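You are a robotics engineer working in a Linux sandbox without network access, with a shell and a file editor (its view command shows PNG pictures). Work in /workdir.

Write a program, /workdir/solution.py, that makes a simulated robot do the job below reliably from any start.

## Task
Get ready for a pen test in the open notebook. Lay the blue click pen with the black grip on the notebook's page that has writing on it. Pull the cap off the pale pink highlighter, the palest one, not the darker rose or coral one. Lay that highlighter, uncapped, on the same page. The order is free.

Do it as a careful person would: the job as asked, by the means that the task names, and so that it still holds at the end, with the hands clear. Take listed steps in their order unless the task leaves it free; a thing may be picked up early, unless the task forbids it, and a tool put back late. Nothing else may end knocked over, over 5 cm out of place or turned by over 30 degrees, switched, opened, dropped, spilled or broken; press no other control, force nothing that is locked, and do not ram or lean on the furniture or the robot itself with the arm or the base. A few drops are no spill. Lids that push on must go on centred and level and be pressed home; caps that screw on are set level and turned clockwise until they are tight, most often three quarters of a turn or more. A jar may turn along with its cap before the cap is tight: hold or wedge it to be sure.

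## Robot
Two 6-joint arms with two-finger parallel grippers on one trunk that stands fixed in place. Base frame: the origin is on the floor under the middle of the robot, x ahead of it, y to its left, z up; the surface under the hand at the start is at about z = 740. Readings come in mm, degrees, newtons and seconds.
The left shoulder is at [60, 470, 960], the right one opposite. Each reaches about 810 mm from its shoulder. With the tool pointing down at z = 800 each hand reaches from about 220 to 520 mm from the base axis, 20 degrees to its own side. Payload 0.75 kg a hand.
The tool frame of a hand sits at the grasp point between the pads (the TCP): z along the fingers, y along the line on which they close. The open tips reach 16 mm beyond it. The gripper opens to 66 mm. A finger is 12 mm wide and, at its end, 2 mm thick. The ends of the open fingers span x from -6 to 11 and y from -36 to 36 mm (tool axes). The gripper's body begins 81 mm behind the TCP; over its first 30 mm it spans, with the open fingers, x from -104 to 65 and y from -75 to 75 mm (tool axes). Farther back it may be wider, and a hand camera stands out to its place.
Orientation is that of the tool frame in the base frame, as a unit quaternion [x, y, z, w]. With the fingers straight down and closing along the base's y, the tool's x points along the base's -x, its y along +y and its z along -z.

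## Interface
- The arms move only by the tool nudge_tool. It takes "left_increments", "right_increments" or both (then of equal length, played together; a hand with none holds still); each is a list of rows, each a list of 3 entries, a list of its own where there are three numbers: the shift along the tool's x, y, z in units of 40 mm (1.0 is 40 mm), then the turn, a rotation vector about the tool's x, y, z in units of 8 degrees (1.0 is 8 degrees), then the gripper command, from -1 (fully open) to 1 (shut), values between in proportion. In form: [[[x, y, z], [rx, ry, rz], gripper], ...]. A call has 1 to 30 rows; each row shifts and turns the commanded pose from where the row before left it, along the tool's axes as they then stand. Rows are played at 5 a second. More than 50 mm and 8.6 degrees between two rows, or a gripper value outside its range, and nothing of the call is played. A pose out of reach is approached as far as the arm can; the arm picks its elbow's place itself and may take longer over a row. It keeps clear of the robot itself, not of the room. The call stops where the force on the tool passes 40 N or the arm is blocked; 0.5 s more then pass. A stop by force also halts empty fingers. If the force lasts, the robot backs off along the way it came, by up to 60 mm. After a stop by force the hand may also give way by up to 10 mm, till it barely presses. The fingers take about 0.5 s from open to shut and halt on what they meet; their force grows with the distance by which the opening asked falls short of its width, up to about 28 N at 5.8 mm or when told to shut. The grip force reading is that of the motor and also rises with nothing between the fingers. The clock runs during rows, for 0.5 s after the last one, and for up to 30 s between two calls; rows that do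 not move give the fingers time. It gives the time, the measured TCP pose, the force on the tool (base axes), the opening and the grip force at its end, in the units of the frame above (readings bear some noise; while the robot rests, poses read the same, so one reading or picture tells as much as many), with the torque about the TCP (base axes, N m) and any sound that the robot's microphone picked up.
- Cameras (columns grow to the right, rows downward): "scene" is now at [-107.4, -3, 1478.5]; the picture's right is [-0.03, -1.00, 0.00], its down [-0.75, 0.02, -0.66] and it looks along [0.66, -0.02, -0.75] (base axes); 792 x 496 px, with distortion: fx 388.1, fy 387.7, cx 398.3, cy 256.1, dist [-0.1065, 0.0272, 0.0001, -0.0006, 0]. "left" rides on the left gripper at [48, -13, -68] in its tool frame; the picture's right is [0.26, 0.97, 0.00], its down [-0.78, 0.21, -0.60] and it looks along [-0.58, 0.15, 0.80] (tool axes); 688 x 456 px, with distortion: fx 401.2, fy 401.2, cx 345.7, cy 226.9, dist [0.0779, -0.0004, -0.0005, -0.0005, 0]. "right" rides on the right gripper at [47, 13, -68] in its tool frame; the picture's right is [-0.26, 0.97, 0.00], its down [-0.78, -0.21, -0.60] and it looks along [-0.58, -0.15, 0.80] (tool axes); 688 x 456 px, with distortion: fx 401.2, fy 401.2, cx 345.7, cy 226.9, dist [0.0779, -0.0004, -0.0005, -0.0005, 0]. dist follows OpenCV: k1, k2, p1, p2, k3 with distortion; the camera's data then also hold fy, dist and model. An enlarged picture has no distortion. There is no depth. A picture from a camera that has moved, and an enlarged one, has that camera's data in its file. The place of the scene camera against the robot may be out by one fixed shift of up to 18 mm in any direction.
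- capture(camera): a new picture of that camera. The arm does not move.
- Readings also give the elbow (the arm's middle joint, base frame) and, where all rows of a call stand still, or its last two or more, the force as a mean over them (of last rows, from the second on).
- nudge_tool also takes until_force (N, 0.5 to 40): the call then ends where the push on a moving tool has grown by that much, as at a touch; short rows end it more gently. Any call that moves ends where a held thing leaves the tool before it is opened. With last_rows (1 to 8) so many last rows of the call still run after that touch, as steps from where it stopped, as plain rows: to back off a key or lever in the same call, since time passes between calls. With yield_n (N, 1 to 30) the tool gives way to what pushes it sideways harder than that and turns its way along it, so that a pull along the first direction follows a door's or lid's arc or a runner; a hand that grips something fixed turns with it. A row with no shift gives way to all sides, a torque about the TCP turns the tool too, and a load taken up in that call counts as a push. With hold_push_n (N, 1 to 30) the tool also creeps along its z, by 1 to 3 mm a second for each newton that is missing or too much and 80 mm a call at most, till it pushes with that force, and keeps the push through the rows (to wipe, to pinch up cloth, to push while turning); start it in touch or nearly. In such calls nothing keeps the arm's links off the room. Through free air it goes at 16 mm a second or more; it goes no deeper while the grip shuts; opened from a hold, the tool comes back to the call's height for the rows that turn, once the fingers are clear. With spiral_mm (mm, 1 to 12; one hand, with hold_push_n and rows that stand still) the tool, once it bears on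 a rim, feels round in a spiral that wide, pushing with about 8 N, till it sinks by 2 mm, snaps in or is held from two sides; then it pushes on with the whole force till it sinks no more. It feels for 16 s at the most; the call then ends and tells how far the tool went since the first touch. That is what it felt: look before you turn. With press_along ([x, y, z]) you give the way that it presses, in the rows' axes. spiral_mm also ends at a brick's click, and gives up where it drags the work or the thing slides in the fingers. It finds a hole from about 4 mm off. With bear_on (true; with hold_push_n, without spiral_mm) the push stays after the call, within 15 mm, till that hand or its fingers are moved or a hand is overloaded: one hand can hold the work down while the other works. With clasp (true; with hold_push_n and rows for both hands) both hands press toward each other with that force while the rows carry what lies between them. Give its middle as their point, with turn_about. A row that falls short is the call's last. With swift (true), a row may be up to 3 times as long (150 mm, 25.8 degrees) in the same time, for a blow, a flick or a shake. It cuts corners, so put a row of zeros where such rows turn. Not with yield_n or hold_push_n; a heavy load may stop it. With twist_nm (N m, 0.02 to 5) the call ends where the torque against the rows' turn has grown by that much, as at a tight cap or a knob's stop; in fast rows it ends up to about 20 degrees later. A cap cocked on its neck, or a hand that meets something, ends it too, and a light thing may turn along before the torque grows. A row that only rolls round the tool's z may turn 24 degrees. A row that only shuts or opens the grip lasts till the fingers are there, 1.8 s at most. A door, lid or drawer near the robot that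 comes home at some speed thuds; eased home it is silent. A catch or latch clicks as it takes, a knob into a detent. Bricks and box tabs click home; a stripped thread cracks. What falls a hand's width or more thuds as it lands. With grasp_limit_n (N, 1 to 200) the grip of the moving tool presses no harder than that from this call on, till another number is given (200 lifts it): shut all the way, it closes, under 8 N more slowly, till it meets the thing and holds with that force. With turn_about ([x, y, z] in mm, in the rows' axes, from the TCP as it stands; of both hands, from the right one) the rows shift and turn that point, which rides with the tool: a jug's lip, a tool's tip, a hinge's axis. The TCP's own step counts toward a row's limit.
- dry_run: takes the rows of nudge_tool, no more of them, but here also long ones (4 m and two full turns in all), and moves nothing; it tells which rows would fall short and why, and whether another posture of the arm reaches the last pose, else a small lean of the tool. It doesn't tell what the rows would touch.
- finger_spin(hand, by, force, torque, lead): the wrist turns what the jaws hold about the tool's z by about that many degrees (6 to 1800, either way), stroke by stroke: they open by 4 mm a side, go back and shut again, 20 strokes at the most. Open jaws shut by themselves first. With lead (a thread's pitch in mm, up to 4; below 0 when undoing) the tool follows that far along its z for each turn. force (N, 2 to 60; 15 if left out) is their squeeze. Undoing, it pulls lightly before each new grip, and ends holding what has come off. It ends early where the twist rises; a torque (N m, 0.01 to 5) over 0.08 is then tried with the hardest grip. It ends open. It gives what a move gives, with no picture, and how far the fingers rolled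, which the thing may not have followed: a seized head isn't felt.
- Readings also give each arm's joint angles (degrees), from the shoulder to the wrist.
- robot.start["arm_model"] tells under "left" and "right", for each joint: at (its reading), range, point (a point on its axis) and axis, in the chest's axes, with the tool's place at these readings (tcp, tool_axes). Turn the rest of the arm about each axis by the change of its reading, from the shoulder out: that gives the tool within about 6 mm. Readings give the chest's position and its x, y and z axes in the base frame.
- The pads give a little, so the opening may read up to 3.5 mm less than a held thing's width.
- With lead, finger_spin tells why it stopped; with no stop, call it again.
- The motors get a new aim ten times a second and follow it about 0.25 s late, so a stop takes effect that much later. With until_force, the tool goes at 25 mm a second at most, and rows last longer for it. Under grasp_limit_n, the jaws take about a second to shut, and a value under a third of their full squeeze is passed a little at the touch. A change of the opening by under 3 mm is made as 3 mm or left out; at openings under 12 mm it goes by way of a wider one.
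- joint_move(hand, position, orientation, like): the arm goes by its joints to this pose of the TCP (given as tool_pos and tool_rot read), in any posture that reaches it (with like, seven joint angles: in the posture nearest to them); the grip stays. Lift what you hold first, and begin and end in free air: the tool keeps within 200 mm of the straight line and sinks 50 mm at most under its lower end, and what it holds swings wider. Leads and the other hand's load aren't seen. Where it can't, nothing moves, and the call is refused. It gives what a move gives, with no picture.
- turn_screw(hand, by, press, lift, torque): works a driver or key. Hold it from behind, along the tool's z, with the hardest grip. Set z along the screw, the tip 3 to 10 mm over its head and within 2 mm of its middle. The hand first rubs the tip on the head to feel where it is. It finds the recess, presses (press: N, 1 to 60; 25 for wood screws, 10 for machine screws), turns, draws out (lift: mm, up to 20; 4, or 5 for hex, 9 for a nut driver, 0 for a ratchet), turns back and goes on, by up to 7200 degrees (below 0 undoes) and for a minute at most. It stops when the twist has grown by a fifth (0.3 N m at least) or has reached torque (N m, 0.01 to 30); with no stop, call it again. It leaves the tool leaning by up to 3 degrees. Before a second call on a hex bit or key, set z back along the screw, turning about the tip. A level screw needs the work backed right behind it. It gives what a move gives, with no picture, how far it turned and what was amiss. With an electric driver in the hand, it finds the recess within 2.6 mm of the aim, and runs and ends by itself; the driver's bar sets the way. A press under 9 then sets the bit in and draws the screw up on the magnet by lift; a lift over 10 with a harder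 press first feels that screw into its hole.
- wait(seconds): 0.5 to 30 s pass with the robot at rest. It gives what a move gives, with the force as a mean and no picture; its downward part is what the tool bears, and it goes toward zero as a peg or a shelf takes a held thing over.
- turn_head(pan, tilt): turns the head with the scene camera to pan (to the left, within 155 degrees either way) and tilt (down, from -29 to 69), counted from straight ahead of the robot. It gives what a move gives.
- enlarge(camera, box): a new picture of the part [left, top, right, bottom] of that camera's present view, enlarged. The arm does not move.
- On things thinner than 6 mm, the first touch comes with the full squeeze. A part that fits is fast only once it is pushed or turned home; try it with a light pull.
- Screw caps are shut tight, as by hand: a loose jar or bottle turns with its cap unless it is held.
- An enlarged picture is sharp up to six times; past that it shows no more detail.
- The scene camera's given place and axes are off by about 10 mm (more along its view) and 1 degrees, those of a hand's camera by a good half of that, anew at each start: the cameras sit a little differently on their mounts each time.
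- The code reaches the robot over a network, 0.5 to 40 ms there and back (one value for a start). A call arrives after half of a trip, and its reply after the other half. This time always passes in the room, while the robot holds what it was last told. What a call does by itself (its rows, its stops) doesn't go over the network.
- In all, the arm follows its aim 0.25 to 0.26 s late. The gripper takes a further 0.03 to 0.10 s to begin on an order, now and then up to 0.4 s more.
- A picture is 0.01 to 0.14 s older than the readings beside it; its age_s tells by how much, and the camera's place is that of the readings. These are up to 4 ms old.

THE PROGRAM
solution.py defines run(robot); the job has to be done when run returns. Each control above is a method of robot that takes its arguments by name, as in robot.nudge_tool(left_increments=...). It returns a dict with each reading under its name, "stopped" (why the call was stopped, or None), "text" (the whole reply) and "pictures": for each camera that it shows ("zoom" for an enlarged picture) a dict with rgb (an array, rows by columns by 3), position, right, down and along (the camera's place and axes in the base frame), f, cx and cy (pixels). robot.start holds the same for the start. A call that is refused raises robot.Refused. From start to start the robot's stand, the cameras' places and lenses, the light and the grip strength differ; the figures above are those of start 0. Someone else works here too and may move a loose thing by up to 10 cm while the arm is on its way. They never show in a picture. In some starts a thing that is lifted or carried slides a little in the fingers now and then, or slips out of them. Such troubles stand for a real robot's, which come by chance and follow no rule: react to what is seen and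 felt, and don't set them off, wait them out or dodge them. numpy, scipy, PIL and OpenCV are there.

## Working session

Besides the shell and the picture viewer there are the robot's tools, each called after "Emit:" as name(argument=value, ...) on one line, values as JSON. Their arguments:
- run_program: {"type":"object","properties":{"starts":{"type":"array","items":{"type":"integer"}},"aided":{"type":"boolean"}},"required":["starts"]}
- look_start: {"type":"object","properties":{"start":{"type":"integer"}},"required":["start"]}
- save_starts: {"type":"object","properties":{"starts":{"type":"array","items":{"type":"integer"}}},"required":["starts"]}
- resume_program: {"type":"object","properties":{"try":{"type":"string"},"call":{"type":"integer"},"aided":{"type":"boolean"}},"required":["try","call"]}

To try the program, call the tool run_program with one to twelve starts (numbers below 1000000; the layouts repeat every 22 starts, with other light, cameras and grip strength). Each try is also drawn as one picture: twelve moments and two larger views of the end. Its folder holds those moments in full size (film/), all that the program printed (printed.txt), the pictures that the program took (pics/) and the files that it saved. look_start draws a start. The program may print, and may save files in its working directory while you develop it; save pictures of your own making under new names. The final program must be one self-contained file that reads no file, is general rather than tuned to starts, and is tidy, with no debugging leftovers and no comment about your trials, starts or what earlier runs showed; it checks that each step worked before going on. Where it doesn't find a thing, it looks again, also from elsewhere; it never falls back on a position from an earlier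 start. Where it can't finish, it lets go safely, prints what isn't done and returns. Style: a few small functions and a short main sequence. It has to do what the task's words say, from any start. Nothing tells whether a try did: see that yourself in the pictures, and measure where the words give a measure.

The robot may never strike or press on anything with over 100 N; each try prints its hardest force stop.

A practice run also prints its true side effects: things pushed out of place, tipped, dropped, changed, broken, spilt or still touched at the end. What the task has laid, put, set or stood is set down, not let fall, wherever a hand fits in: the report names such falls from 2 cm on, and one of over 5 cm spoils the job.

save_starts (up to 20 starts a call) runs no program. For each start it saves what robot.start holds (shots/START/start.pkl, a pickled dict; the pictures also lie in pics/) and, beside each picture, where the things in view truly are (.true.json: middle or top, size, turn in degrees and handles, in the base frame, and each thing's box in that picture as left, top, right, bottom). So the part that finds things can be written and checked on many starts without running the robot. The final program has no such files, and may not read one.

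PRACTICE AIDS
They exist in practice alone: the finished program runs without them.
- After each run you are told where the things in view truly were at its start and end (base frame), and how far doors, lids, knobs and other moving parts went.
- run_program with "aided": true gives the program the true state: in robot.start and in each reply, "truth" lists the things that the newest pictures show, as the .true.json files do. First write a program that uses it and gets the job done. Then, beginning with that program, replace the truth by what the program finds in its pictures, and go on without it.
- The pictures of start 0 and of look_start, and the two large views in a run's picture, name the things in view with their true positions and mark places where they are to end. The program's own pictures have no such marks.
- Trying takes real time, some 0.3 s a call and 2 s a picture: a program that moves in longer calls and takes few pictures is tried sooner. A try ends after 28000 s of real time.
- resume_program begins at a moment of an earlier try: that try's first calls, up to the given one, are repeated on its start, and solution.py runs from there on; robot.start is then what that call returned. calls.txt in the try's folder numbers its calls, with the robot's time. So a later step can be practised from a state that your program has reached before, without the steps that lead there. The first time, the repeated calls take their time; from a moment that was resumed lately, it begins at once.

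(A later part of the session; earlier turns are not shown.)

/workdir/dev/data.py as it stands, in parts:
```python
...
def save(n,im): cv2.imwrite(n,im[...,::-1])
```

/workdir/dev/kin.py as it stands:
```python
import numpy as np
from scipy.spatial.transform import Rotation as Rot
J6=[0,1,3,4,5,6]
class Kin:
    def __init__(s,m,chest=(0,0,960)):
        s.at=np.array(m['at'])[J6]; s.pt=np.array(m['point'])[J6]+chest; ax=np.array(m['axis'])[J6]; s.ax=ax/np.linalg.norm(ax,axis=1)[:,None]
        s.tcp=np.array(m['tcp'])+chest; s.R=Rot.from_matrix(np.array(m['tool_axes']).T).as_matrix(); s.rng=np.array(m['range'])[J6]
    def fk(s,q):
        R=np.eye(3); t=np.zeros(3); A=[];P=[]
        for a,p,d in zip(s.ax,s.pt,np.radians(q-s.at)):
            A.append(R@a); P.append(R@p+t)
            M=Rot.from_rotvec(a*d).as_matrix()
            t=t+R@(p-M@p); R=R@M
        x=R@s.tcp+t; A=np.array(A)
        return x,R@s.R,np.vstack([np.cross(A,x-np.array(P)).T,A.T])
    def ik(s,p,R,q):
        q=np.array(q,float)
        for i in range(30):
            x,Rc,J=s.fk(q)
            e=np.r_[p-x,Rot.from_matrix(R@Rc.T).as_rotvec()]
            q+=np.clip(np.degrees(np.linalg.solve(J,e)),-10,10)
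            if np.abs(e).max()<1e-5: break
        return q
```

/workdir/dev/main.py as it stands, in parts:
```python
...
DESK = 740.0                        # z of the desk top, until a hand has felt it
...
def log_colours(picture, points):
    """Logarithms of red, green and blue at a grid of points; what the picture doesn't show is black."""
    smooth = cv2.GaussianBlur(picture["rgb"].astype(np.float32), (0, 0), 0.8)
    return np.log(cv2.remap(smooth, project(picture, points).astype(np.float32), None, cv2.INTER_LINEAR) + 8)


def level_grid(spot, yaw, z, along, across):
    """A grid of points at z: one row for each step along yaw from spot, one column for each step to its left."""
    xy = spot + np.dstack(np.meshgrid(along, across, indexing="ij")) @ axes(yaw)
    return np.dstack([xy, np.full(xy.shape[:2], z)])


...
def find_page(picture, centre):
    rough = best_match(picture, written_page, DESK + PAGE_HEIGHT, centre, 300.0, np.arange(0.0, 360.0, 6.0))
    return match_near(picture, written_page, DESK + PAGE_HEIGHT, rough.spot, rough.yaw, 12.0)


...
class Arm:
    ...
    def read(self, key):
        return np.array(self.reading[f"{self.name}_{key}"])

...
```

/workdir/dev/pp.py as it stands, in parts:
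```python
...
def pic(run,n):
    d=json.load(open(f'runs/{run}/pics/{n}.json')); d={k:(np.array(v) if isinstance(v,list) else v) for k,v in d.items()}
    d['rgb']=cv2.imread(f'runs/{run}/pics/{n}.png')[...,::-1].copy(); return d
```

```bash
cd /workdir && cat dev/shim.py dev/brief.py dev/pp.py; ls runs; ls runs/011_start3
```

```text
# ---- development logging
np.set_printoptions(precision=1, suppress=True, linewidth=250)
def _log(*a):
    import re
    with open('log.txt','a') as f: f.write(re.sub(r'np\.float\d+|array','',' '.join(str(x) for x in a))+'\n')
_note=Arm.note
def _n(self,r):
    goal=self.aim.copy(); t=_note(self,r)
    _log(f" t={r['time']} {self.name[0]} {goal} err {self.pose()-goal} F {self.read('contact_force')} w {self.read('grip_width')} {t or ''} {r.get('sound') or ''}")
    if t: _log('TEXT',r['text'][:500])
    return t
Arm.note=_n
def _wrap(name,f):
    def g(*a,**k):
        r=f(*a,**k)
        def s(x):
            if isinstance(x,tuple): return '('+' '.join(s(y) for y in x)+')'
            return str(np.round(x,2)) if isinstance(x,(float,np.floating)) else str(x)
        _log(name,getattr(a[0],'name','') if not isinstance(a[0],dict) else getattr(a[1],'__name__',''),s(r)); return r
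    return g
for _k in ('look_at','grip','match_near','camera_error','pull_apart'): globals()[_k]=_wrap(_k.upper(),globals()[_k])
Head.survey=_wrap('SURVEY',Head.survey); Arm.touch_down=_wrap('TOUCH',Arm.touch_down)
import sys,re
# condensed log: touch-down steps collapsed to height/Fz
out=[];steps=[];prev=None
for l in open(f'runs/{sys.argv[1]}/log.txt'):
    m=re.match(r' t=(\S+) (\w) \[(.*?)\] err \[(.*?)\] F \[(.*?)\] w (\S+) ?(.*)',l)
    if m:
        a,e,F=[[float(v) for v in x.split()] for x in m.groups()[2:5]]
        if prev and prev[0]==m[2] and abs(abs(a[2]-prev[1])-2.75)<.3 and not m[7].strip(): steps.append(f'{a[2]+e[2]-740:.1f}/{F[2]:.0f}')
        else:
            if steps: out.append('    steps '+' '.join(steps[-9:])); steps=[]
            if a[2]<839 or m[7].strip(): out.append(f"{m[1]} {m[2]} {a[0]:.0f},{a[1]:.0f},{a[2]-740:.0f} y{a[3]:.0f} e {e[0]:.0f},{e[1]:.0f},{e[2]:.0f} F {F[0]:.0f},{F[1]:.0f},{F[2]:.0f} w{m[6]} {m[7][:110]}")
        prev=(m[2],a[2])
    elif re.match('[A-Z_]{4,} ',l) and not l.startswith(('TEXT','MATCH_NEAR written')):
        if steps: out.append('    steps '+' '.join(steps[-9:])); steps=[]
        out.append(re.sub(r'\s+',' ',l))
print('\n'.join(out))
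import json,cv2,numpy as np
def pic(run,n):
    d=json.load(open(f'runs/{run}/pics/{n}.json')); d={k:(np.array(v) if isinstance(v,list) else v) for k,v in d.items()}
    d['rgb']=cv2.imread(f'runs/{run}/pics/{n}.png')[...,::-1].copy(); return d
003_start0
004_start0
005_start0
006_start0
007_start0
007_start1
007_start13
007_start17
007_start20
007_start6
008_start20
009_start2
010_start2
011_start3
011_start4
011_start5
011_start7
011_start8
011_start9
calls.txt
film
film.png
log.txt
pics
printed.txt
solution.py
```

```bash
cd /workdir && python3 dev/brief.py 011_start3 | tail -45; cat runs/011_start3/printed.txt; ls runs/011_start3/pics | grep png
```

```text
LOOK_AT right (highlighter [350.3 2.5] -92.0 144.0 0.0) 
106.3 r 348,-50,24 y88 e -1,-4,-7 F -7,-9,5 w30.2  
107.1 r 350,-47,24 y88 e -0,-5,-7 F -8,-9,5 w30.2  
    steps 14.3/6 12.3/6 12.7/5 8.8/5 6.8/5 4.3/8 4.3/12 4.2/7 4.2/4
TOUCH right 744.27 
115.2 r 348,-48,12 y88 e -1,-0,-8 F -2,-3,4 w9.3  
GRIP right ((highlighter [350.3 2.5] -92.0 144.0 0.0) 51.12) 
116.4 l 338,35,23 y-90 e -3,2,-16 F 8,-13,-11 w10.2  
116.4 r 348,-48,32 y88 e -5,-0,-20 F 6,13,-9 w9.1  
117.9 l 338,50,23 y-90 e -6,4,-18 F 8,-11,-10 w10.2  
117.9 r 348,-63,32 y88 e -4,-4,-22 F 8,10,-11 w9.1  
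119.5 l 338,65,23 y-90 e -4,3,-17 F 8,-9,-9 w10.2  
119.5 r 348,-78,32 y88 e -3,-4,-21 F 7,10,-10 w9.1  
121.1 l 338,80,23 y-90 e -4,3,-17 F 8,-9,-10 w10.2  
121.1 r 347,-93,32 y88 e -4,-5,-21 F 9,10,-10 w9.1  
PULL_APART left None 
121.8 l 338,80,21 y-90 e -4,3,-14 F 8,-8,-8 w10.1  
    steps 6.8/6 4.3/6 2.2/6 -0.8/7 -0.9/9 -1.0/14 -1.0/6 -1.1/4 -1.0/1
TOUCH left 738.99 
133.9 l 338,80,5 y-90 e -4,2,-6 F 3,-2,3 w28.8  
142.9 r 347,-93,58 y88 e -3,-6,-21 F 7,8,-10 w9.1  
146.6 r 538,-81,48 y16 e -1,-6,-10 F -12,-13,4 w9.1  
147.4 r 538,-81,40 y16 e 0,-6,-7 F -6,-5,5 w9.1  
148.1 r 537,-76,40 y16 e -0,-7,-10 F -11,-14,5 w9.1  
    steps 22.8/5 20.2/6 17.2/5 17.0/8 16.8/10 16.9/12 17.0/8 17.0/5 17.0/3
TOUCH right 743.84 
158.1 r 538,-75,29 y16 e 3,-6,-12 F 4,3,3 w29.3  
MATCH_NEAR pen_junction (0.91 [554.5 -21.2] 14.0) 
MATCH_NEAR highlighter_end None 
MATCH_NEAR highlighter_end None 
MATCH_NEAR highlighter_end None 
MATCH_NEAR highlighter_end None 
MATCH_NEAR highlighter_end (0.6 [ 506.5 -525.5] 313.0) 
MATCH_NEAR highlighter_end (0.61 [ 569.5 -597.7] 490.0) 
SURVEY ((0.98 [588.1 -39.2] 10.0) (pen [566.1 -18.3] 14.0 138.0 13.0) (highlighter [ 538. -561.6] -48.92 95.84 0.0) [335. -30.]) 
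181.9 l 460,-473,72 y-49 e -78,385,19 F -5,12,2 w64.0 out of reach 
183.6 l 383,-88,91 y-24 e 0,-0,0 F -5,10,2 w64.0  
MATCH_NEAR pen_junction (0.92 [555.5 -21. ] 14.0) 
MATCH_NEAR highlighter_end None 
MATCH_NEAR highlighter_end None 
MATCH_NEAR highlighter_end None 
MATCH_NEAR highlighter_end None 
MATCH_NEAR highlighter_end (0.6 [ 497.5 -169.4] 22.0) 
MATCH_NEAR highlighter_end None 
SURVEY ((0.98 [588.1 -39.2] 10.0) (pen [567.1 -18.1] 14.0 138.0 13.0) None [335. -30.]) 
lay the highlighter on the page: left hand: out of reach
Not done: uncap the highlighter and lay it on the page
000_left.png
000_right.png
000_scene.png
004_left.png
009_right.png
011_scene.png
012_zoom.png
015_right.png
017_right.png
063_scene.png
064_zoom.png
067_left.png
069_left.png
071_left.png
112_right.png
114_right.png
177_scene.png
178_zoom.png
180_scene.png
181_zoom.png
183_scene.png
184_zoom.png
185_left.png
186_right.png
199_scene.png
200_zoom.png
202_scene.png
203_zoom.png
205_scene.png
206_zoom.png
207_left.png
208_right.png
```

View /workdir/runs/011_start3/film.png

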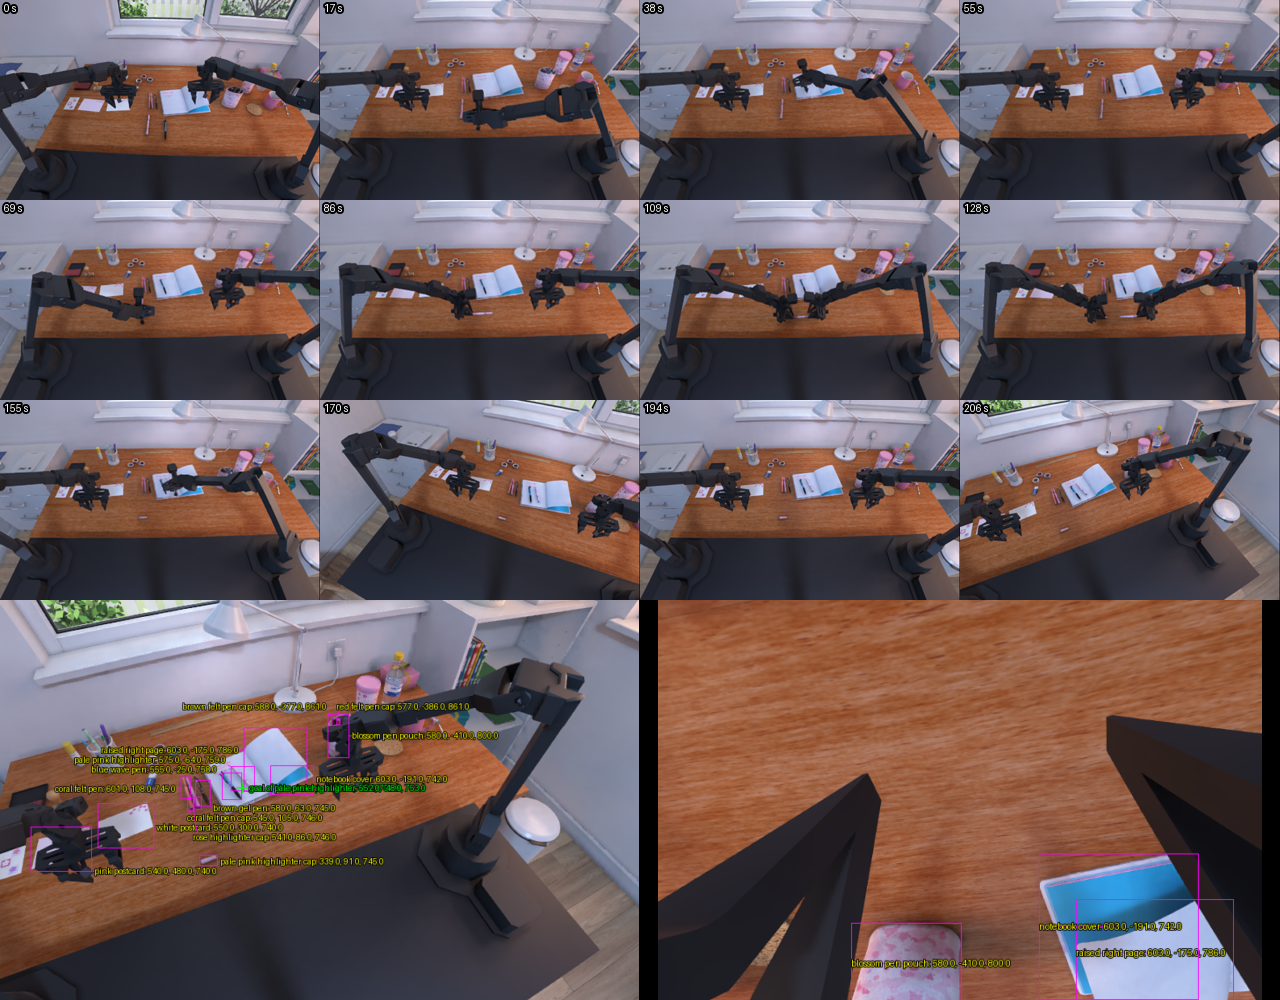

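View /workdir/runs/011_start3/pics/178_zoom.png

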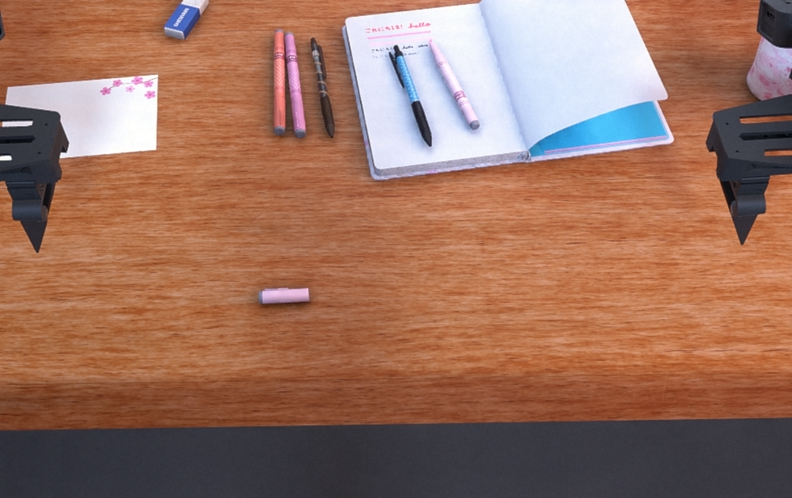

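```bash
cd /workdir && cat runs/011_start9/printed.txt; python3 dev/brief.py 011_start9 | grep -v "steps" | cut -c1-200 | sed -n 1,200p | grep -E "SURVEY|LOOK|GRIP|PULL|MATCH|lost|reach"
```

```text
lay the highlighter on the page: the two cameras disagree about the highlighter
lay the highlighter on the page: the highlighter is not where it was seen
lay the highlighter on the page: the highlighter is not where it was seen
lay the highlighter on the page: the highlighter is not where it was seen
lay the highlighter on the page: the highlighter is not where it was seen
lay the highlighter on the page: the right hand missed the highlighter
Done.
MATCH_NEAR pen_junction (1.0 [314. -55.] -1.0) 
MATCH_NEAR highlighter_end (0.99 [286. 46.] 0.0) 
MATCH_NEAR highlighter_end (0.97 [430. 46.] 180.0) 
SURVEY ((0.99 [ 546.1 -101. ] 9.0) (pen [326. -55.2] -1.0 138.0 0.0) (highlighter [358. 46.] 0.0 144.0 0.0) [300. -15.]) 
MATCH_NEAR pen_junction (0.99 [310.8 -67.6] -10.0) 
LOOK_AT right (pen [318.6 -69.6] -10.0 138.0 0.0) 
MATCH_NEAR pen_junction (0.83 [330.6 -64.7] -10.0) 
LOOK_AT right (pen [338.5 -66. ] -10.0 138.0 0.0) 
MATCH_NEAR pen_junction (0.86 [330.6 -64.7] -10.0) 
LOOK_AT right (pen [338.5 -66. ] -10.0 138.0 0.0) 
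GRIP right ((pen [338.5 -66. ] -10.0 138.0 0.0) -0.05) 
MATCH_NEAR pen_junction (0.96 [ 535.2 -103.9] 16.0) 
MATCH_NEAR highlighter_end (0.99 [299. 35.] 0.0) 
MATCH_NEAR highlighter_end (0.97 [443. 35.] 180.0) 
SURVEY ((0.98 [ 558. -109.8] 9.0) (pen [ 546.8 -100.6] 16.0 138.0 13.0) (highlighter [371. 35.] 0.0 144.0 0.0) [300. -15.]) 
MATCH_NEAR highlighter_end (0.97 [275.4 53.2] 2.0) 
LOOK_AT left (highlighter [343.3 55.7] 2.0 144.0 0.0) 
MATCH_NEAR highlighter_end (0.94 [284.9 65.7] 2.0) 
LOOK_AT left (highlighter [352.9 68. ] 2.0 144.0 0.0) 
MATCH_NEAR highlighter_end (0.84 [290.9 66.2] 4.0) 
LOOK_AT left (highlighter [358.7 71.1] 4.0 144.0 0.0) 
GRIP left ((highlighter [358.7 71.1] 4.0 144.0 0.0) 52.43) 
MATCH_NEAR highlighter_end (0.93 [278.8 -75.7] 79.0) 
LOOK_AT right (highlighter [292.5 -9.1] -101.0 144.0 0.0) 
MATCH_NEAR highlighter_end (0.94 [277.5 -85.6] 78.0) 
LOOK_AT right (highlighter [291.7 -19.1] -102.0 144.0 0.0) 
MATCH_NEAR highlighter_end (0.94 [278.1 -87.8] 78.0) 
LOOK_AT right (highlighter [292.3 -21.3] -102.0 144.0 0.0) 
GRIP right ((highlighter [292.3 -21.3] -102.0 144.0 0.0) 54.35) 
PULL_APART left None 
MATCH_NEAR pen_junction (0.94 [ 535. -102.5] 14.0) 
MATCH_NEAR highlighter_end (0.74 [ 511. -157.8] 24.0) 
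MATCH_NEAR highlighter_end None 
MATCH_NEAR highlighter_end (0.66 [512.2 459.1] 226.0) 
MATCH_NEAR highlighter_end None 
MATCH_NEAR highlighter_end (0.77 [ 511.7 -153.4] 24.0) 
MATCH_NEAR highlighter_end None 
MATCH_NEAR highlighter_end (0.78 [433.3 464.3] 51.0) 
MATCH_NEAR highlighter_end None 
MATCH_NEAR highlighter_end (0.77 [ 489.9 -183.2] 16.0) 
MATCH_NEAR highlighter_end (0.72 [ 586. -155.7] 196.0) 
SURVEY ((0.98 [ 557.1 -109.9] 9.0) (pen [546.7 -99.6] 14.0 138.0 13.0) (highlighter [ 537.9 -169.4] -164.0 107.0 13.0) [369. -15.]) 
MATCH_NEAR highlighter_end (0.85 [ 496.2 -163.7] 16.0) 
LOOK_AT right (highlighter [ 543.8 -150.1] -164.0 107.0 13.0) 
MATCH_NEAR pen_junction (0.94 [ 535.2 -104.1] 17.0) 
MATCH_NEAR highlighter_end (0.71 [ 511. -157.8] 24.0) 
MATCH_NEAR highlighter_end None 
MATCH_NEAR highlighter_end (0.66 [511.5 459.8] 226.0) 
MATCH_NEAR highlighter_end None 
MATCH_NEAR highlighter_end (0.76 [ 511.7 -153.4] 24.0) 
MATCH_NEAR highlighter_end None 
MATCH_NEAR highlighter_end (0.79 [433.3 464.3] 52.0) 
MATCH_NEAR highlighter_end None 
MATCH_NEAR highlighter_end None 
SURVEY ((0.98 [ 557.1 -109.9] 9.0) (pen [ 546.7 -100.6] 17.0 138.0 13.0) None [368. -15.]) 
MATCH_NEAR pen_junction (0.94 [ 534.1 -102.8] 14.0) 
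MATCH_NEAR highlighter_end (0.75 [ 511. -157.8] 24.0) 
MATCH_NEAR highlighter_end None 
MATCH_NEAR highlighter_end (0.7 [516.9 464.2] 225.0) 
MATCH_NEAR highlighter_end None 
MATCH_NEAR highlighter_end (0.78 [ 511.7 -153.4] 24.0) 
MATCH_NEAR highlighter_end None 
MATCH_NEAR highlighter_end (0.75 [433.7 469.9] 52.0) 
MATCH_NEAR highlighter_end (0.65 [495.9 552. ] 233.0) 
SURVEY ((0.98 [ 557.1 -109.9] 9.0) (pen [545.7 -99.9] 14.0 138.0 13.0) (highlighter [464.8 511. ] -127.15 102.98 0.0) [368. -15.]) 
MATCH_NEAR highlighter_end None 
MATCH_NEAR pen_junction (0.95 [ 535.2 -103.9] 16.0) 
MATCH_NEAR highlighter_end (0.74 [ 511. -157.8] 24.0) 
MATCH_NEAR highlighter_end None 
MATCH_NEAR highlighter_end (0.71 [517. 462.8] 225.0) 
MATCH_NEAR highlighter_end None 
MATCH_NEAR highlighter_end (0.77 [ 512.6 -153. ] 24.0) 
MATCH_NEAR highlighter_end None 
MATCH_NEAR highlighter_end (0.79 [436.4 467.7] 52.0) 
MATCH_NEAR highlighter_end (0.61 [499.6 550.3] 232.0) 
SURVEY ((0.98 [ 557.1 -109.9] 9.0) (pen [ 546.8 -100.6] 16.0 138.0 13.0) (highlighter [468. 509.] -127.45 104.0 0.0) [368. -15.]) 
MATCH_NEAR highlighter_end None 
MATCH_NEAR pen_junction (0.94 [ 534.1 -102.8] 14.0) 
MATCH_NEAR highlighter_end (0.72 [ 509.2 -158.7] 24.0) 
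MATCH_NEAR highlighter_end None 
MATCH_NEAR highlighter_end (0.67 [516.2 463.5] 225.0) 
MATCH_NEAR highlighter_end None 
MATCH_NEAR highlighter_end (0.77 [ 511.7 -153.4] 24.0) 
MATCH_NEAR highlighter_end None 
MATCH_NEAR highlighter_end (0.82 [429.8 464.7] 52.0) 
MATCH_NEAR highlighter_end (0.69 [487.5 544.8] 236.0) 
SURVEY ((0.98 [ 557.1 -109.9] 9.0) (pen [545.7 -99.9] 14.0 138.0 13.0) (highlighter [458.7 504.7] -125.78 98.73 0.0) [368. -15.]) 
MATCH_NEAR highlighter_end None 
MATCH_NEAR pen_junction (0.94 [ 534.1 -102.8] 14.0) 
MATCH_NEAR highlighter_end (0.71 [ 509.2 -158.7] 24.0) 
MATCH_NEAR highlighter_end None 
MATCH_NEAR highlighter_end (0.66 [510.7 460.4] 226.0) 
MATCH_NEAR highlighter_end None 
MATCH_NEAR highlighter_end (0.78 [ 511.7 -153.4] 24.0) 
MATCH_NEAR highlighter_end None 
MATCH_NEAR highlighter_end (0.79 [432.2 466.3] 52.0) 
MATCH_NEAR highlighter_end (0.64 [494.9 551.7] 234.0) 
SURVEY ((0.98 [ 557.1 -109.9] 9.0) (pen [545.7 -99.9] 14.0 138.0 13.0) (highlighter [463.6 509. ] -126.29 105.92 0.0) [368. -15.]) 
MATCH_NEAR highlighter_end None 
MATCH_NEAR pen_junction (0.94 [ 534.1 -102.8] 14.0) 
MATCH_NEAR highlighter_end (0.73 [ 510.1 -158.3] 24.0) 
MATCH_NEAR highlighter_end None 
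MATCH_NEAR highlighter_end (0.65 [544. 289.4] 82.0) 
MATCH_NEAR highlighter_end None 
MATCH_NEAR highlighter_end (0.76 [ 510.8 -153.8] 24.0) 
MATCH_NEAR highlighter_end None 
MATCH_NEAR highlighter_end (0.79 [438.9 469.1] 52.0) 
MATCH_NEAR highlighter_end None 
MATCH_NEAR highlighter_end (0.69 [ 492.6 -184. ] 17.0) 
MATCH_NEAR highlighter_end (0.71 [ 585.4 -156.1] 196.0) 
SURVEY ((0.98 [ 557.1 -109.9] 9.0) (pen [545.7 -99.9] 14.0 138.0 13.0) (highlighter [ 539. -170.1] -163.25 103.99 13.0) [368. -15.]) 
MATCH_NEAR highlighter_end (0.82 [ 494.6 -163.8] 15.75) 
LOOK_AT right (highlighter [ 540.9 -150.8] -164.25 103.99 13.0) 
MATCH_NEAR highlighter_end (0.76 [ 502.6 -154.6] 14.75) 
LOOK_AT right (highlighter [ 549. -142.4] -165.25 103.99 13.0) 
MATCH_NEAR highlighter_end (0.8 [ 501.1 -153. ] 14.75) 
LOOK_AT right (highlighter [ 547.5 -140.8] -165.25 103.99 13.0) 
MATCH_NEAR pen_junction (0.93 [ 535.2 -103.9] 16.0) 
MATCH_NEAR highlighter_end (0.72 [ 510.1 -148.4] 24.0) 
MATCH_NEAR highlighter_end (0.7 [ 605.1 -106.1] 204.0) 
SURVEY ((0.98 [ 557.1 -109.9] 9.0) (pen [ 546.8 -100.6] 16.0 138.0 13.0) (highlighter [ 557.6 -127.3] -156.0 111.0 13.0) [368. -15.]) 
```

View /workdir/runs/011_start9/film.png

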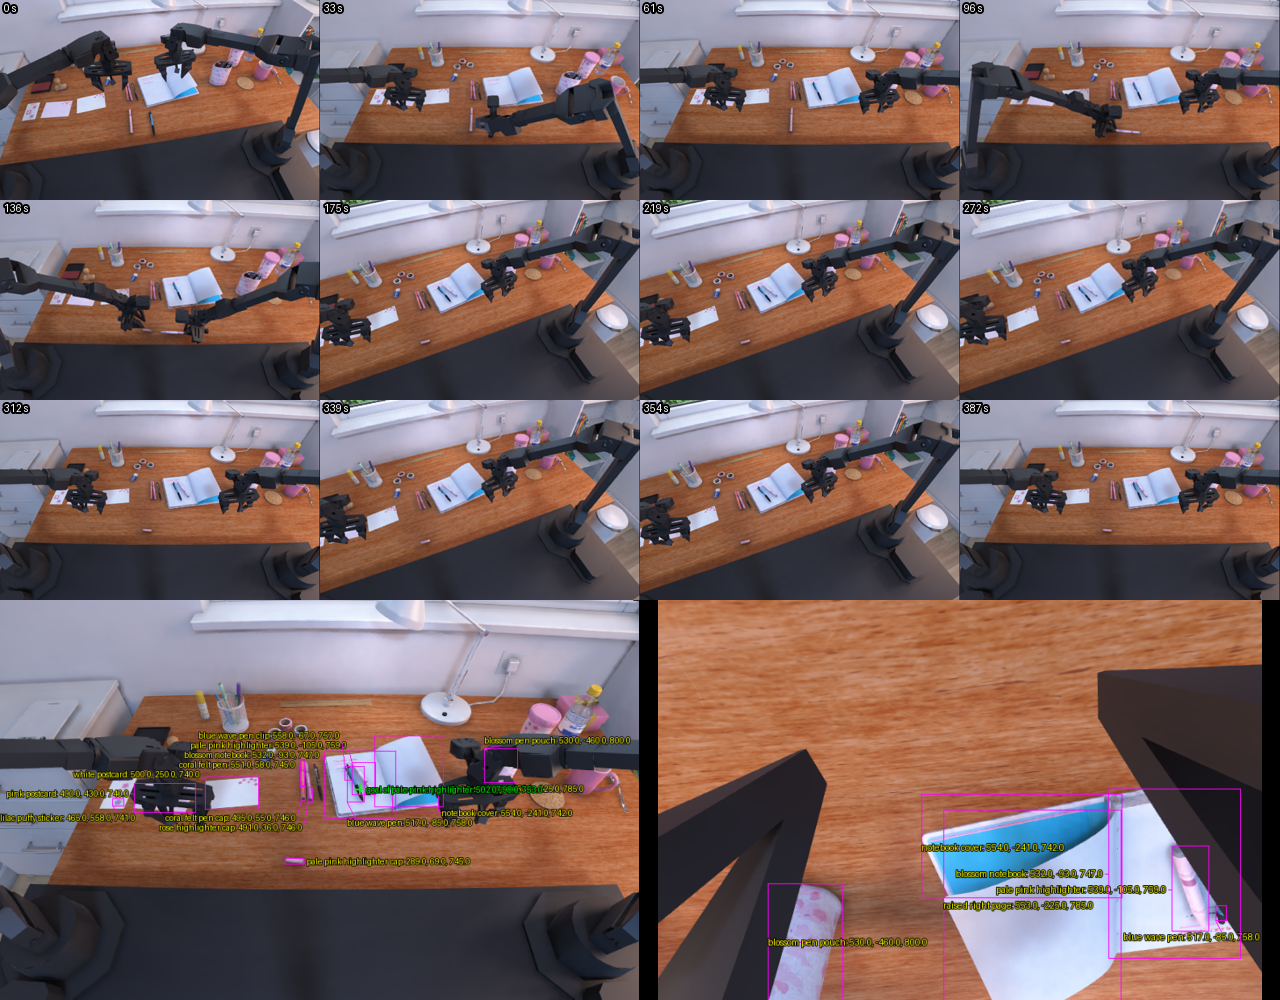

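```bash
cd /workdir && for r in 010_start2 011_start3 011_start4 011_start5 011_start7 011_start8 011_start9; do echo $r $(ls runs/$r/pics | grep -E "zoom.png" | tr '\n' ' '); done; cat dev/data.py; cat dev/mont.py; cat dev/t5.py | head -60
```

```text
010_start2 012_zoom.png 052_zoom.png 158_zoom.png
011_start3 012_zoom.png 064_zoom.png 178_zoom.png 181_zoom.png 184_zoom.png 200_zoom.png 203_zoom.png 206_zoom.png
011_start4 012_zoom.png 022_zoom.png 073_zoom.png 182_zoom.png
011_start5 012_zoom.png 060_zoom.png 174_zoom.png
011_start7 012_zoom.png 059_zoom.png 165_zoom.png
011_start8 012_zoom.png 069_zoom.png 185_zoom.png
011_start9 012_zoom.png 070_zoom.png 182_zoom.png 185_zoom.png 188_zoom.png 199_zoom.png 202_zoom.png 205_zoom.png 219_zoom.png 222_zoom.png 225_zoom.png 241_zoom.png 244_zoom.png 247_zoom.png 262_zoom.png 265_zoom.png 268_zoom.png 283_zoom.png 286_zoom.png 289_zoom.png 304_zoom.png 307_zoom.png 310_zoom.png 343_zoom.png
import pickle,cv2,numpy as np,glob,json
def load(run):
    S=pickle.load(open(f'runs/{run}/shots.pkl','rb'))
    for s in S: s['pic']['rgb']=cv2.imdecode(s['pic']['rgb'],1)
    return S
def project(c,P):
    d=(P-c['position'])@np.array([c['right'],c['down'],c['along']]).T
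    x,y=d[...,0]/d[...,2],d[...,1]/d[...,2]
    k1,k2,p1,p2,k3=c.get('dist',np.zeros(5)); r=x*x+y*y; s=1+r*(k1+r*(k2+r*k3))
    return np.stack([c['cx']+c['f']*(x*s+2*p1*x*y+p2*(r+2*x*x)),c['cy']+c.get('fy',c['f'])*(y*s+p1*(r+2*y*y)+2*p2*x*y)],-1)
def top(c,x0,x1,y0,y1,z,res=1.):
    X,Y=np.meshgrid(np.arange(x1,x0,-res),np.arange(y1,y0,-res),indexing='ij')
    uv=project(c,np.stack([X,Y,X*0+z],-1)).astype(np.float32)
    return cv2.remap(c['rgb'],uv[...,0],uv[...,1],cv2.INTER_LINEAR)
def save(n,im): cv2.imwrite(n,im[...,::-1])
import sys
from PIL import Image, ImageDraw
# usage: mont.py out cols width files...
out,cols,w=sys.argv[1],int(sys.argv[2]),int(sys.argv[3]); fs=sys.argv[4:]
ims=[Image.open(f).convert('RGB') for f in fs]
ims=[im.resize((w,int(im.height*w/im.width)),Image.LANCZOS) for im in ims]
h=max(i.height for i in ims); rows=(len(ims)+cols-1)//cols
W=Image.new('RGB',(cols*w,rows*h))
for k,(im,f) in enumerate(zip(ims,fs)):
    ImageDraw.Draw(im).text((3,3),'/'.join(f.split('/')[-3:]).replace('/pics',''),fill=(255,255,0))
    W.paste(im,((k%cols)*w,(k//cols)*h))
W.save(out)
import sys,time,pickle; sys.path.insert(0,'dev')
from data import load
from kin import *
exec(open('dev/main.py').read())
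np.set_printoptions(precision=0,suppress=True,linewidth=200)
st=pickle.load(open('shots/20/start.pkl','rb'))
class Rb: start=st
for h,paths in (('left',[[(231,100,808,0),(286,100,760,0),(301,100,780,0),(335,35,782,-90),(335,80,840,-90)],[(281,100,808,0),(351,100,780,0),(310,50,782,-90)],[(281,200,808,0),(351,200,780,0),(335,35,782,-90)],[(260,200,808,-45),(300,160,745,-45),(335,35,782,-90)]]),
  ('right',[[(335,-155,808,90),(335,-65,745,90),(335,-110,780,90),(530,-85,782,15),(530,-85,745,15)],[(335,-155,808,90),(335,-110,780,90),(480,-135,782,15)],[(332,-104,808,53),(380,-40,745,53),(561,-30,782,15),(561,-30,742,15)],[(240,0,808,0),(315,0,745,0),(511,-30,742,15)]])):
    a=Arm(Rb,h); K=Kin(st['arm_model'][h]); park=np.array([300,290*a.side,870,0,0.])
    for P in paths:
        q=np.array(st[h+'_joint angles'])[J6]; cur=a.aim; Q=[];L=[]
        for g in [park]+[np.r_[p,35.] for p in P]+[np.r_[P[-1][:2],840,P[-1][3],35],park]:
            n=int(np.ceil(max(np.linalg.norm((g-cur)[:3])/30,np.hypot(*(g-cur)[3:])/4.5,1)))
            for p in np.linspace(cur,g,n+1)[1:]:
                f=a.frame_for(p); q=K.ik(*f,q); Q.append(q); 
                if p[4]==35: L.append(np.degrees(np.arccos(-f[1][2,2])))
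            cur=g
        Q=np.array(Q); print(h,'min',Q.min(0),'max',Q.max(0),'step',np.abs(np.diff(Q,axis=0)).max(0),'lean',round(min(L)))
np.set_printoptions(precision=1)
for s in (0,1,6,17,20):
    for x in load(f'007_start{s}'):
        if x['tag'] in('survey0','survey2'):
            c=np.array([455.,0]); pg=find_page(x['pic'],c); T=x['truth']
            print(s,pg and (round(pg.score,2),pg.spot,pg.yaw),*[r and (r.middle,round(r.yaw),round(r.length),r.height,lies_on(pg,r)) for r in(find_rod(n,x['pic'],c,pg) for n in TEMPLATES)],best_match(x['pic'],bare_desk,DESK,np.array([335.,-15]),35.,[-90.]).spot)
```

```bash
cd /workdir && cat > dev/t8.py <<'E'
import sys; sys.path.insert(0,'dev')
from pp import pic
from data import save
exec(open('dev/main.py').read())
np.set_printoptions(precision=2,suppress=True,linewidth=200)
L=[('010_start2','158'),('011_start3','178'),('011_start3','184'),('011_start4','182'),('011_start5','174'),('011_start7','165'),('011_start8','185'),('011_start9','182'),('011_start9','188'),('011_start9','343')]
rows=[]
for r,n in L:
    p=pic(r,n+'_zoom'); pg=find_page(p,np.array([500.,-50]))
    g=level_grid(pg.spot,pg.yaw,DESK+18,np.arange(120,-120,-1.),np.arange(90,-90,-1.))
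    v=log_colours(p,g); R,G,B=cv2.split(v)
    im=np.uint8(np.clip(np.exp(v)-8,0,255))
    w=np.median(v[40:200,30:150].reshape(-1,3),0)
    print(r,n,pg.score,pg.spot,pg.yaw,'paper',np.exp(w)-8, 'R-G',w[0]-w[1],'B-R',w[2]-w[0])
    a=np.uint8(np.clip((R-G-(w[0]-w[1]))*600+60,0,255)); b=np.uint8(np.clip((2*R+B-3*G)*200+30,0,255))
    rows.append(np.vstack([im,np.dstack([a]*3),np.dstack([b]*3)]))
save('dev/o1.png',np.hstack(rows))
E
python3 dev/t8.py
```

```text
010_start2 158 0.9722755 [522.56 -44.61] 8.0 paper [169.63 182.34 219.09] R-G -0.069141865 B-R 0.24567986
011_start3 178 0.9828006 [602.97 -34.25] 10.0 paper [227.18 229.48 250.6 ] R-G -0.009692669 B-R 0.09491873
011_start3 184 0.9834169 [604.22 -40.11] 10.0 paper [225.84 227.65 249.7 ] R-G -0.0077056885 B-R 0.09714699
011_start4 182 0.97915566 [540.47 -72.07] 10.0 paper [187.14 191.98 224.86] R-G -0.024524212 B-R 0.1767106
011_start5 174 0.9797939 [525.61 -59.86] 10.0 paper [179.87 186.11 221.33] R-G -0.03267908 B-R 0.1994505
011_start7 165 0.9625582 [ 536.11 -106.54] 8.0 paper [162.82 173.44 216.44] R-G -0.06030464 B-R 0.2729864
011_start8 185 0.9786881 [556.74 -37.99] 9.0 paper [188.46 196.01 232.22] R-G -0.037706375 B-R 0.20110416
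011_start9 182 0.9794593 [544.33 -98.63] 9.0 paper [189.94 192.35 224.94] R-G -0.012137413 B-R 0.16283894
011_start9 188 0.97620857 [545.99 -95.39] 9.0 paper [189.57 192.24 224.86] R-G -0.013443947 B-R 0.16437101
011_start9 343 0.97949916 [544.33 -98.63] 9.0 paper [192.36 196.4  227.12] R-G -0.019972801 B-R 0.15999413
```

View /workdir/dev/o1.png

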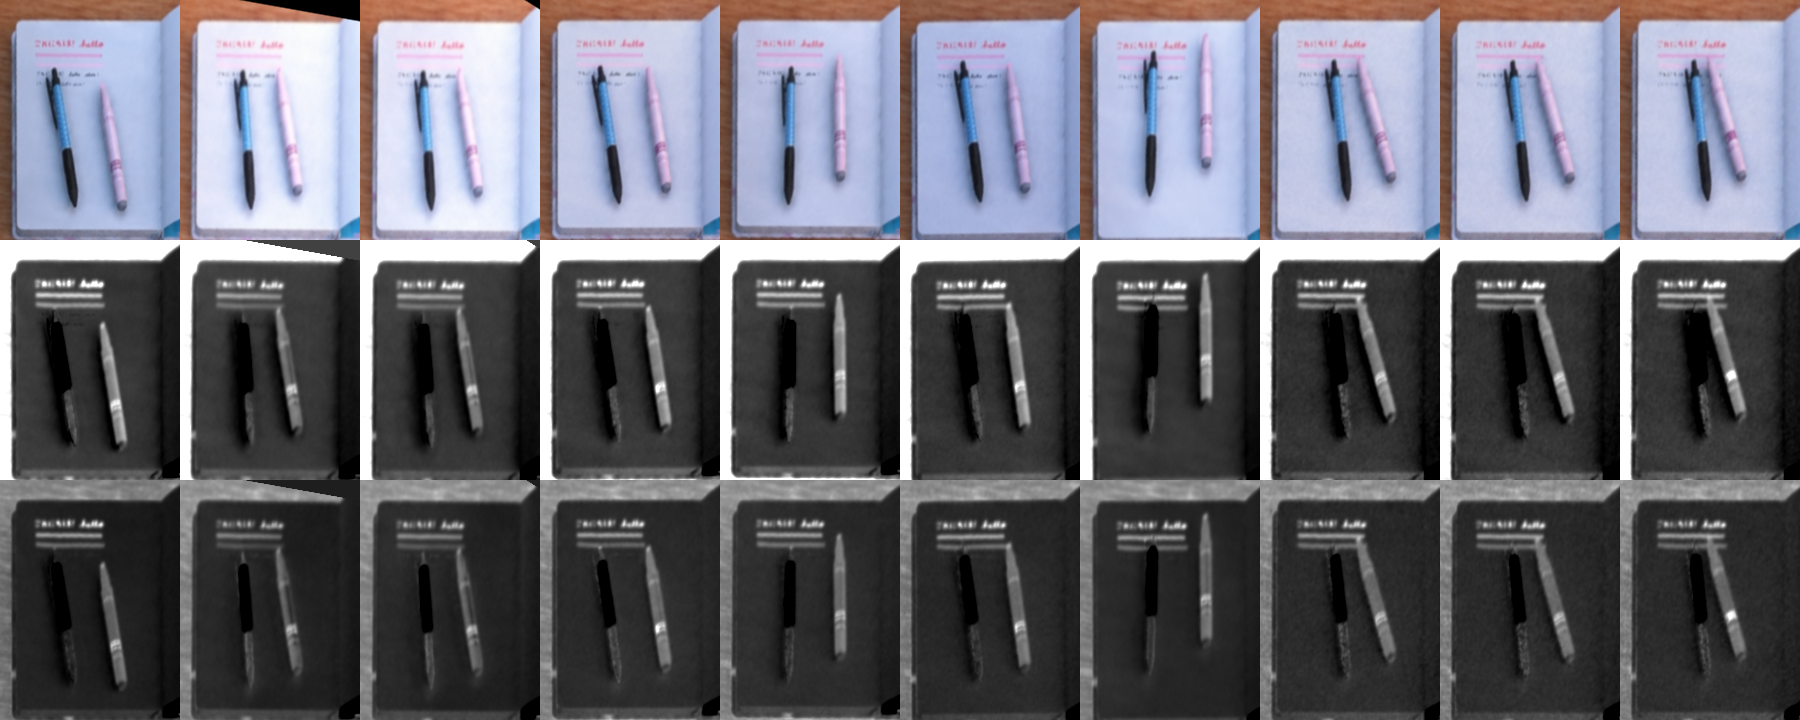

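```bash
cd /workdir && python3 dev/brief.py 011_start8 | tail -62 | cut -c1-170; ls runs/011_start8/pics | grep png | tr '\n' ' '; ls runs/011_start8/film
```

```text
MATCH_NEAR highlighter_end (0.97 [293. 104.] 360.0) 
SURVEY ((0.98 [560.7 -50.1] 9.0) (pen [555.7 -30.6] 8.0 138.0 13.0) (highlighter [367. 104.] -0.0 148.0 0.0) [335. -15.]) 
68.0 l 256,104,70 y0 e 1,9,-5 F -6,13,1 w66.1  
MATCH_NEAR highlighter_end (0.99 [283.9 108.8] 1.0) 
LOOK_AT left (highlighter [353.9 110.1] 1.0 148.0 0.0) 
70.3 l 292,108,21 y1 e 2,1,0 F 4,-3,5 w66.1  
MATCH_NEAR highlighter_end (0.94 [303. 105.6] 2.0) 
LOOK_AT left (highlighter [373. 108.2] 2.0 148.0 0.0) 
71.2 l 300,105,21 y2 e -1,5,-3 F -5,12,4 w66.1  
MATCH_NEAR highlighter_end (0.92 [304. 105.8] 2.0) 
LOOK_AT left (highlighter [374. 108.2] 2.0 148.0 0.0) 
72.4 l 319,106,21 y2 e -2,7,-2 F -5,11,6 w29.9  
73.2 l 320,99,21 y2 e -1,6,-4 F -5,13,6 w29.9  
    steps 14.9/6 12.1/6 10.2/8 7.8/7 5.9/8 3.9/8 3.9/11 3.9/8 3.8/4
TOUCH left 743.88 
81.8 l 319,98,10 y2 e -0,8,-6 F -4,10,3 w10.4  
GRIP left ((highlighter [374. 108.2] 2.0 148.0 0.0) 55.17) 
83.4 l 319,98,58 y2 e -2,11,-20 F 1,-1,-10 w10.4  
88.3 l 335,40,48 y-90 e -3,5,-5 F -11,9,4 w10.4  
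89.5 l 335,40,27 y-90 e -4,5,-4 F -8,10,8 w10.4  
90.2 l 339,35,27 y-90 e -2,5,-4 F -11,10,5 w10.4  
91.0 l 337,35,27 y-90 e 0,5,-4 F -6,8,6 w10.4  
91.7 l 335,35,27 y-90 e 1,3,-4 F 2,-1,4 w10.4  
    steps 11.9/5 9.3/6 7.1/6 2.9/6 1.9/9 1.8/12 1.8/7 1.7/6 1.7/1
TOUCH left 741.77 
106.9 r 335,-159,73 y90 e -6,-4,-4 F -10,-5,4 w65.8  
MATCH_NEAR highlighter_end (0.94 [327.8 -79.8] 97.0) 
LOOK_AT right (highlighter [318.8 -10.4] -83.0 148.0 0.0) 
108.6 r 331,-109,24 y97 e -6,-4,-5 F -8,-8,6 w65.8  
MATCH_NEAR highlighter_end (0.95 [330. -76.5] 97.0) 
LOOK_AT right (highlighter [321.4 -7. ] -83.0 148.0 0.0) 
110.3 r 328,-62,24 y97 e -7,-4,-6 F -7,-9,6 w30.4  
111.0 r 335,-58,24 y97 e -7,-3,-7 F -9,-10,5 w30.4  
    steps 7.8/6 4.8/6 3.0/6 -0.7/7 -1.0/10 -1.1/13 -1.2/9 -1.2/7 -1.0/-1
TOUCH right 738.87 
122.2 r 332,-59,8 y97 e -2,-4,-9 F 3,2,-0 w8.7  
GRIP right ((highlighter [321.4 -7. ] -83.0 148.0 0.0) 56.58) 
123.4 l 336,39,28 y-90 e -6,4,-17 F 6,-14,-10 w10.4  
123.4 r 332,-59,28 y97 e -5,-4,-19 F 9,13,-11 w8.7  
124.9 l 336,54,28 y-90 e -5,7,-20 F 10,-11,-10 w10.4  
124.9 r 334,-74,28 y97 e -7,-6,-20 F 10,10,-10 w8.4  
126.5 l 336,69,28 y-90 e -4,7,-19 F 8,-12,-11 w10.4  
126.5 r 336,-89,28 y97 e -7,-6,-20 F 8,9,-11 w8.4  
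128.0 l 336,84,28 y-90 e -4,7,-17 F 10,-12,-10 w10.4  
128.0 r 338,-104,28 y97 e -6,-4,-19 F 9,9,-11 w8.4  
PULL_APART left None 
128.7 l 336,84,26 y-90 e -3,7,-14 F 3,-5,-6 w10.4  
    steps 11.1/1 11.6/3 10.0/6 7.0/6 4.9/7 2.8/6 2.8/14 2.8/5 2.7/3
TOUCH left 742.78 
139.9 l 334,88,7 y-90 e 2,4,-4 F 2,-2,1 w29.0  
148.9 r 338,-104,53 y97 e -6,-6,-19 F 9,8,-10 w8.4  
153.2 r 503,-91,43 y15 e -4,-6,-8 F -10,-13,5 w8.4  
153.9 r 503,-91,35 y15 e -4,-7,-8 F -11,-13,5 w8.4  
154.7 r 507,-84,35 y15 e -4,-7,-8 F -10,-13,5 w8.4  
    steps 21.6/6 19.6/6 17.9/7 15.2/7 15.1/9 15.2/12 15.2/8 15.1/4 15.1/0
TOUCH right 742.15 
164.4 r 507,-84,26 y15 e -4,-4,-11 F -3,-6,2 w29.3  
165.9 r 507,-84,99 y15 e -8,-8,-34 F -1,-2,-9 w29.6  
MATCH_NEAR pen_junction (0.94 [542.9 -33.4] 8.0) 
MATCH_NEAR highlighter_end (0.83 [650.4 -72.5] 190.0) 
MATCH_NEAR highlighter_end (0.86 [527.3 -94.2] 370.0) 
SURVEY ((0.98 [560. -51.4] 9.0) (pen [554.8 -31.7] 8.0 138.0 13.0) (highlighter [588.9 -83.4] -170.0 132.0 13.0) [335. -15.]) 
000_left.png 000_right.png 000_scene.png 004_left.png 009_right.png 011_scene.png 012_zoom.png 015_right.png 017_right.png 019_right.png 068_scene.png 069_zoom.png 072_left.png 074_left.png 076_left.png 117_right.png 119_right.png 184_scene.png 185_zoom.png 00_0s.png
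01_17s.png
02_27s.png
03_44s.png
04_60s.png
05_73s.png
06_83s.png
07_100s.png
08_120s.png
09_142s.png
10_161s.png
11_171s.png
```

```bash
cd /workdir && python3 - <<'E'
from PIL import Image
r='runs/011_start8/'
for f in ['film/08_120s.png','film/09_142s.png','film/10_161s.png']: print(Image.open(r+f).size)
E
python3 dev/mont.py dev/o1.png 2 790 runs/011_start8/film/08_120s.png runs/011_start8/film/09_142s.png runs/011_start8/film/10_161s.png runs/011_start8/pics/119_right.png
```

```text
(640, 400)
(640, 400)
(640, 400)
```

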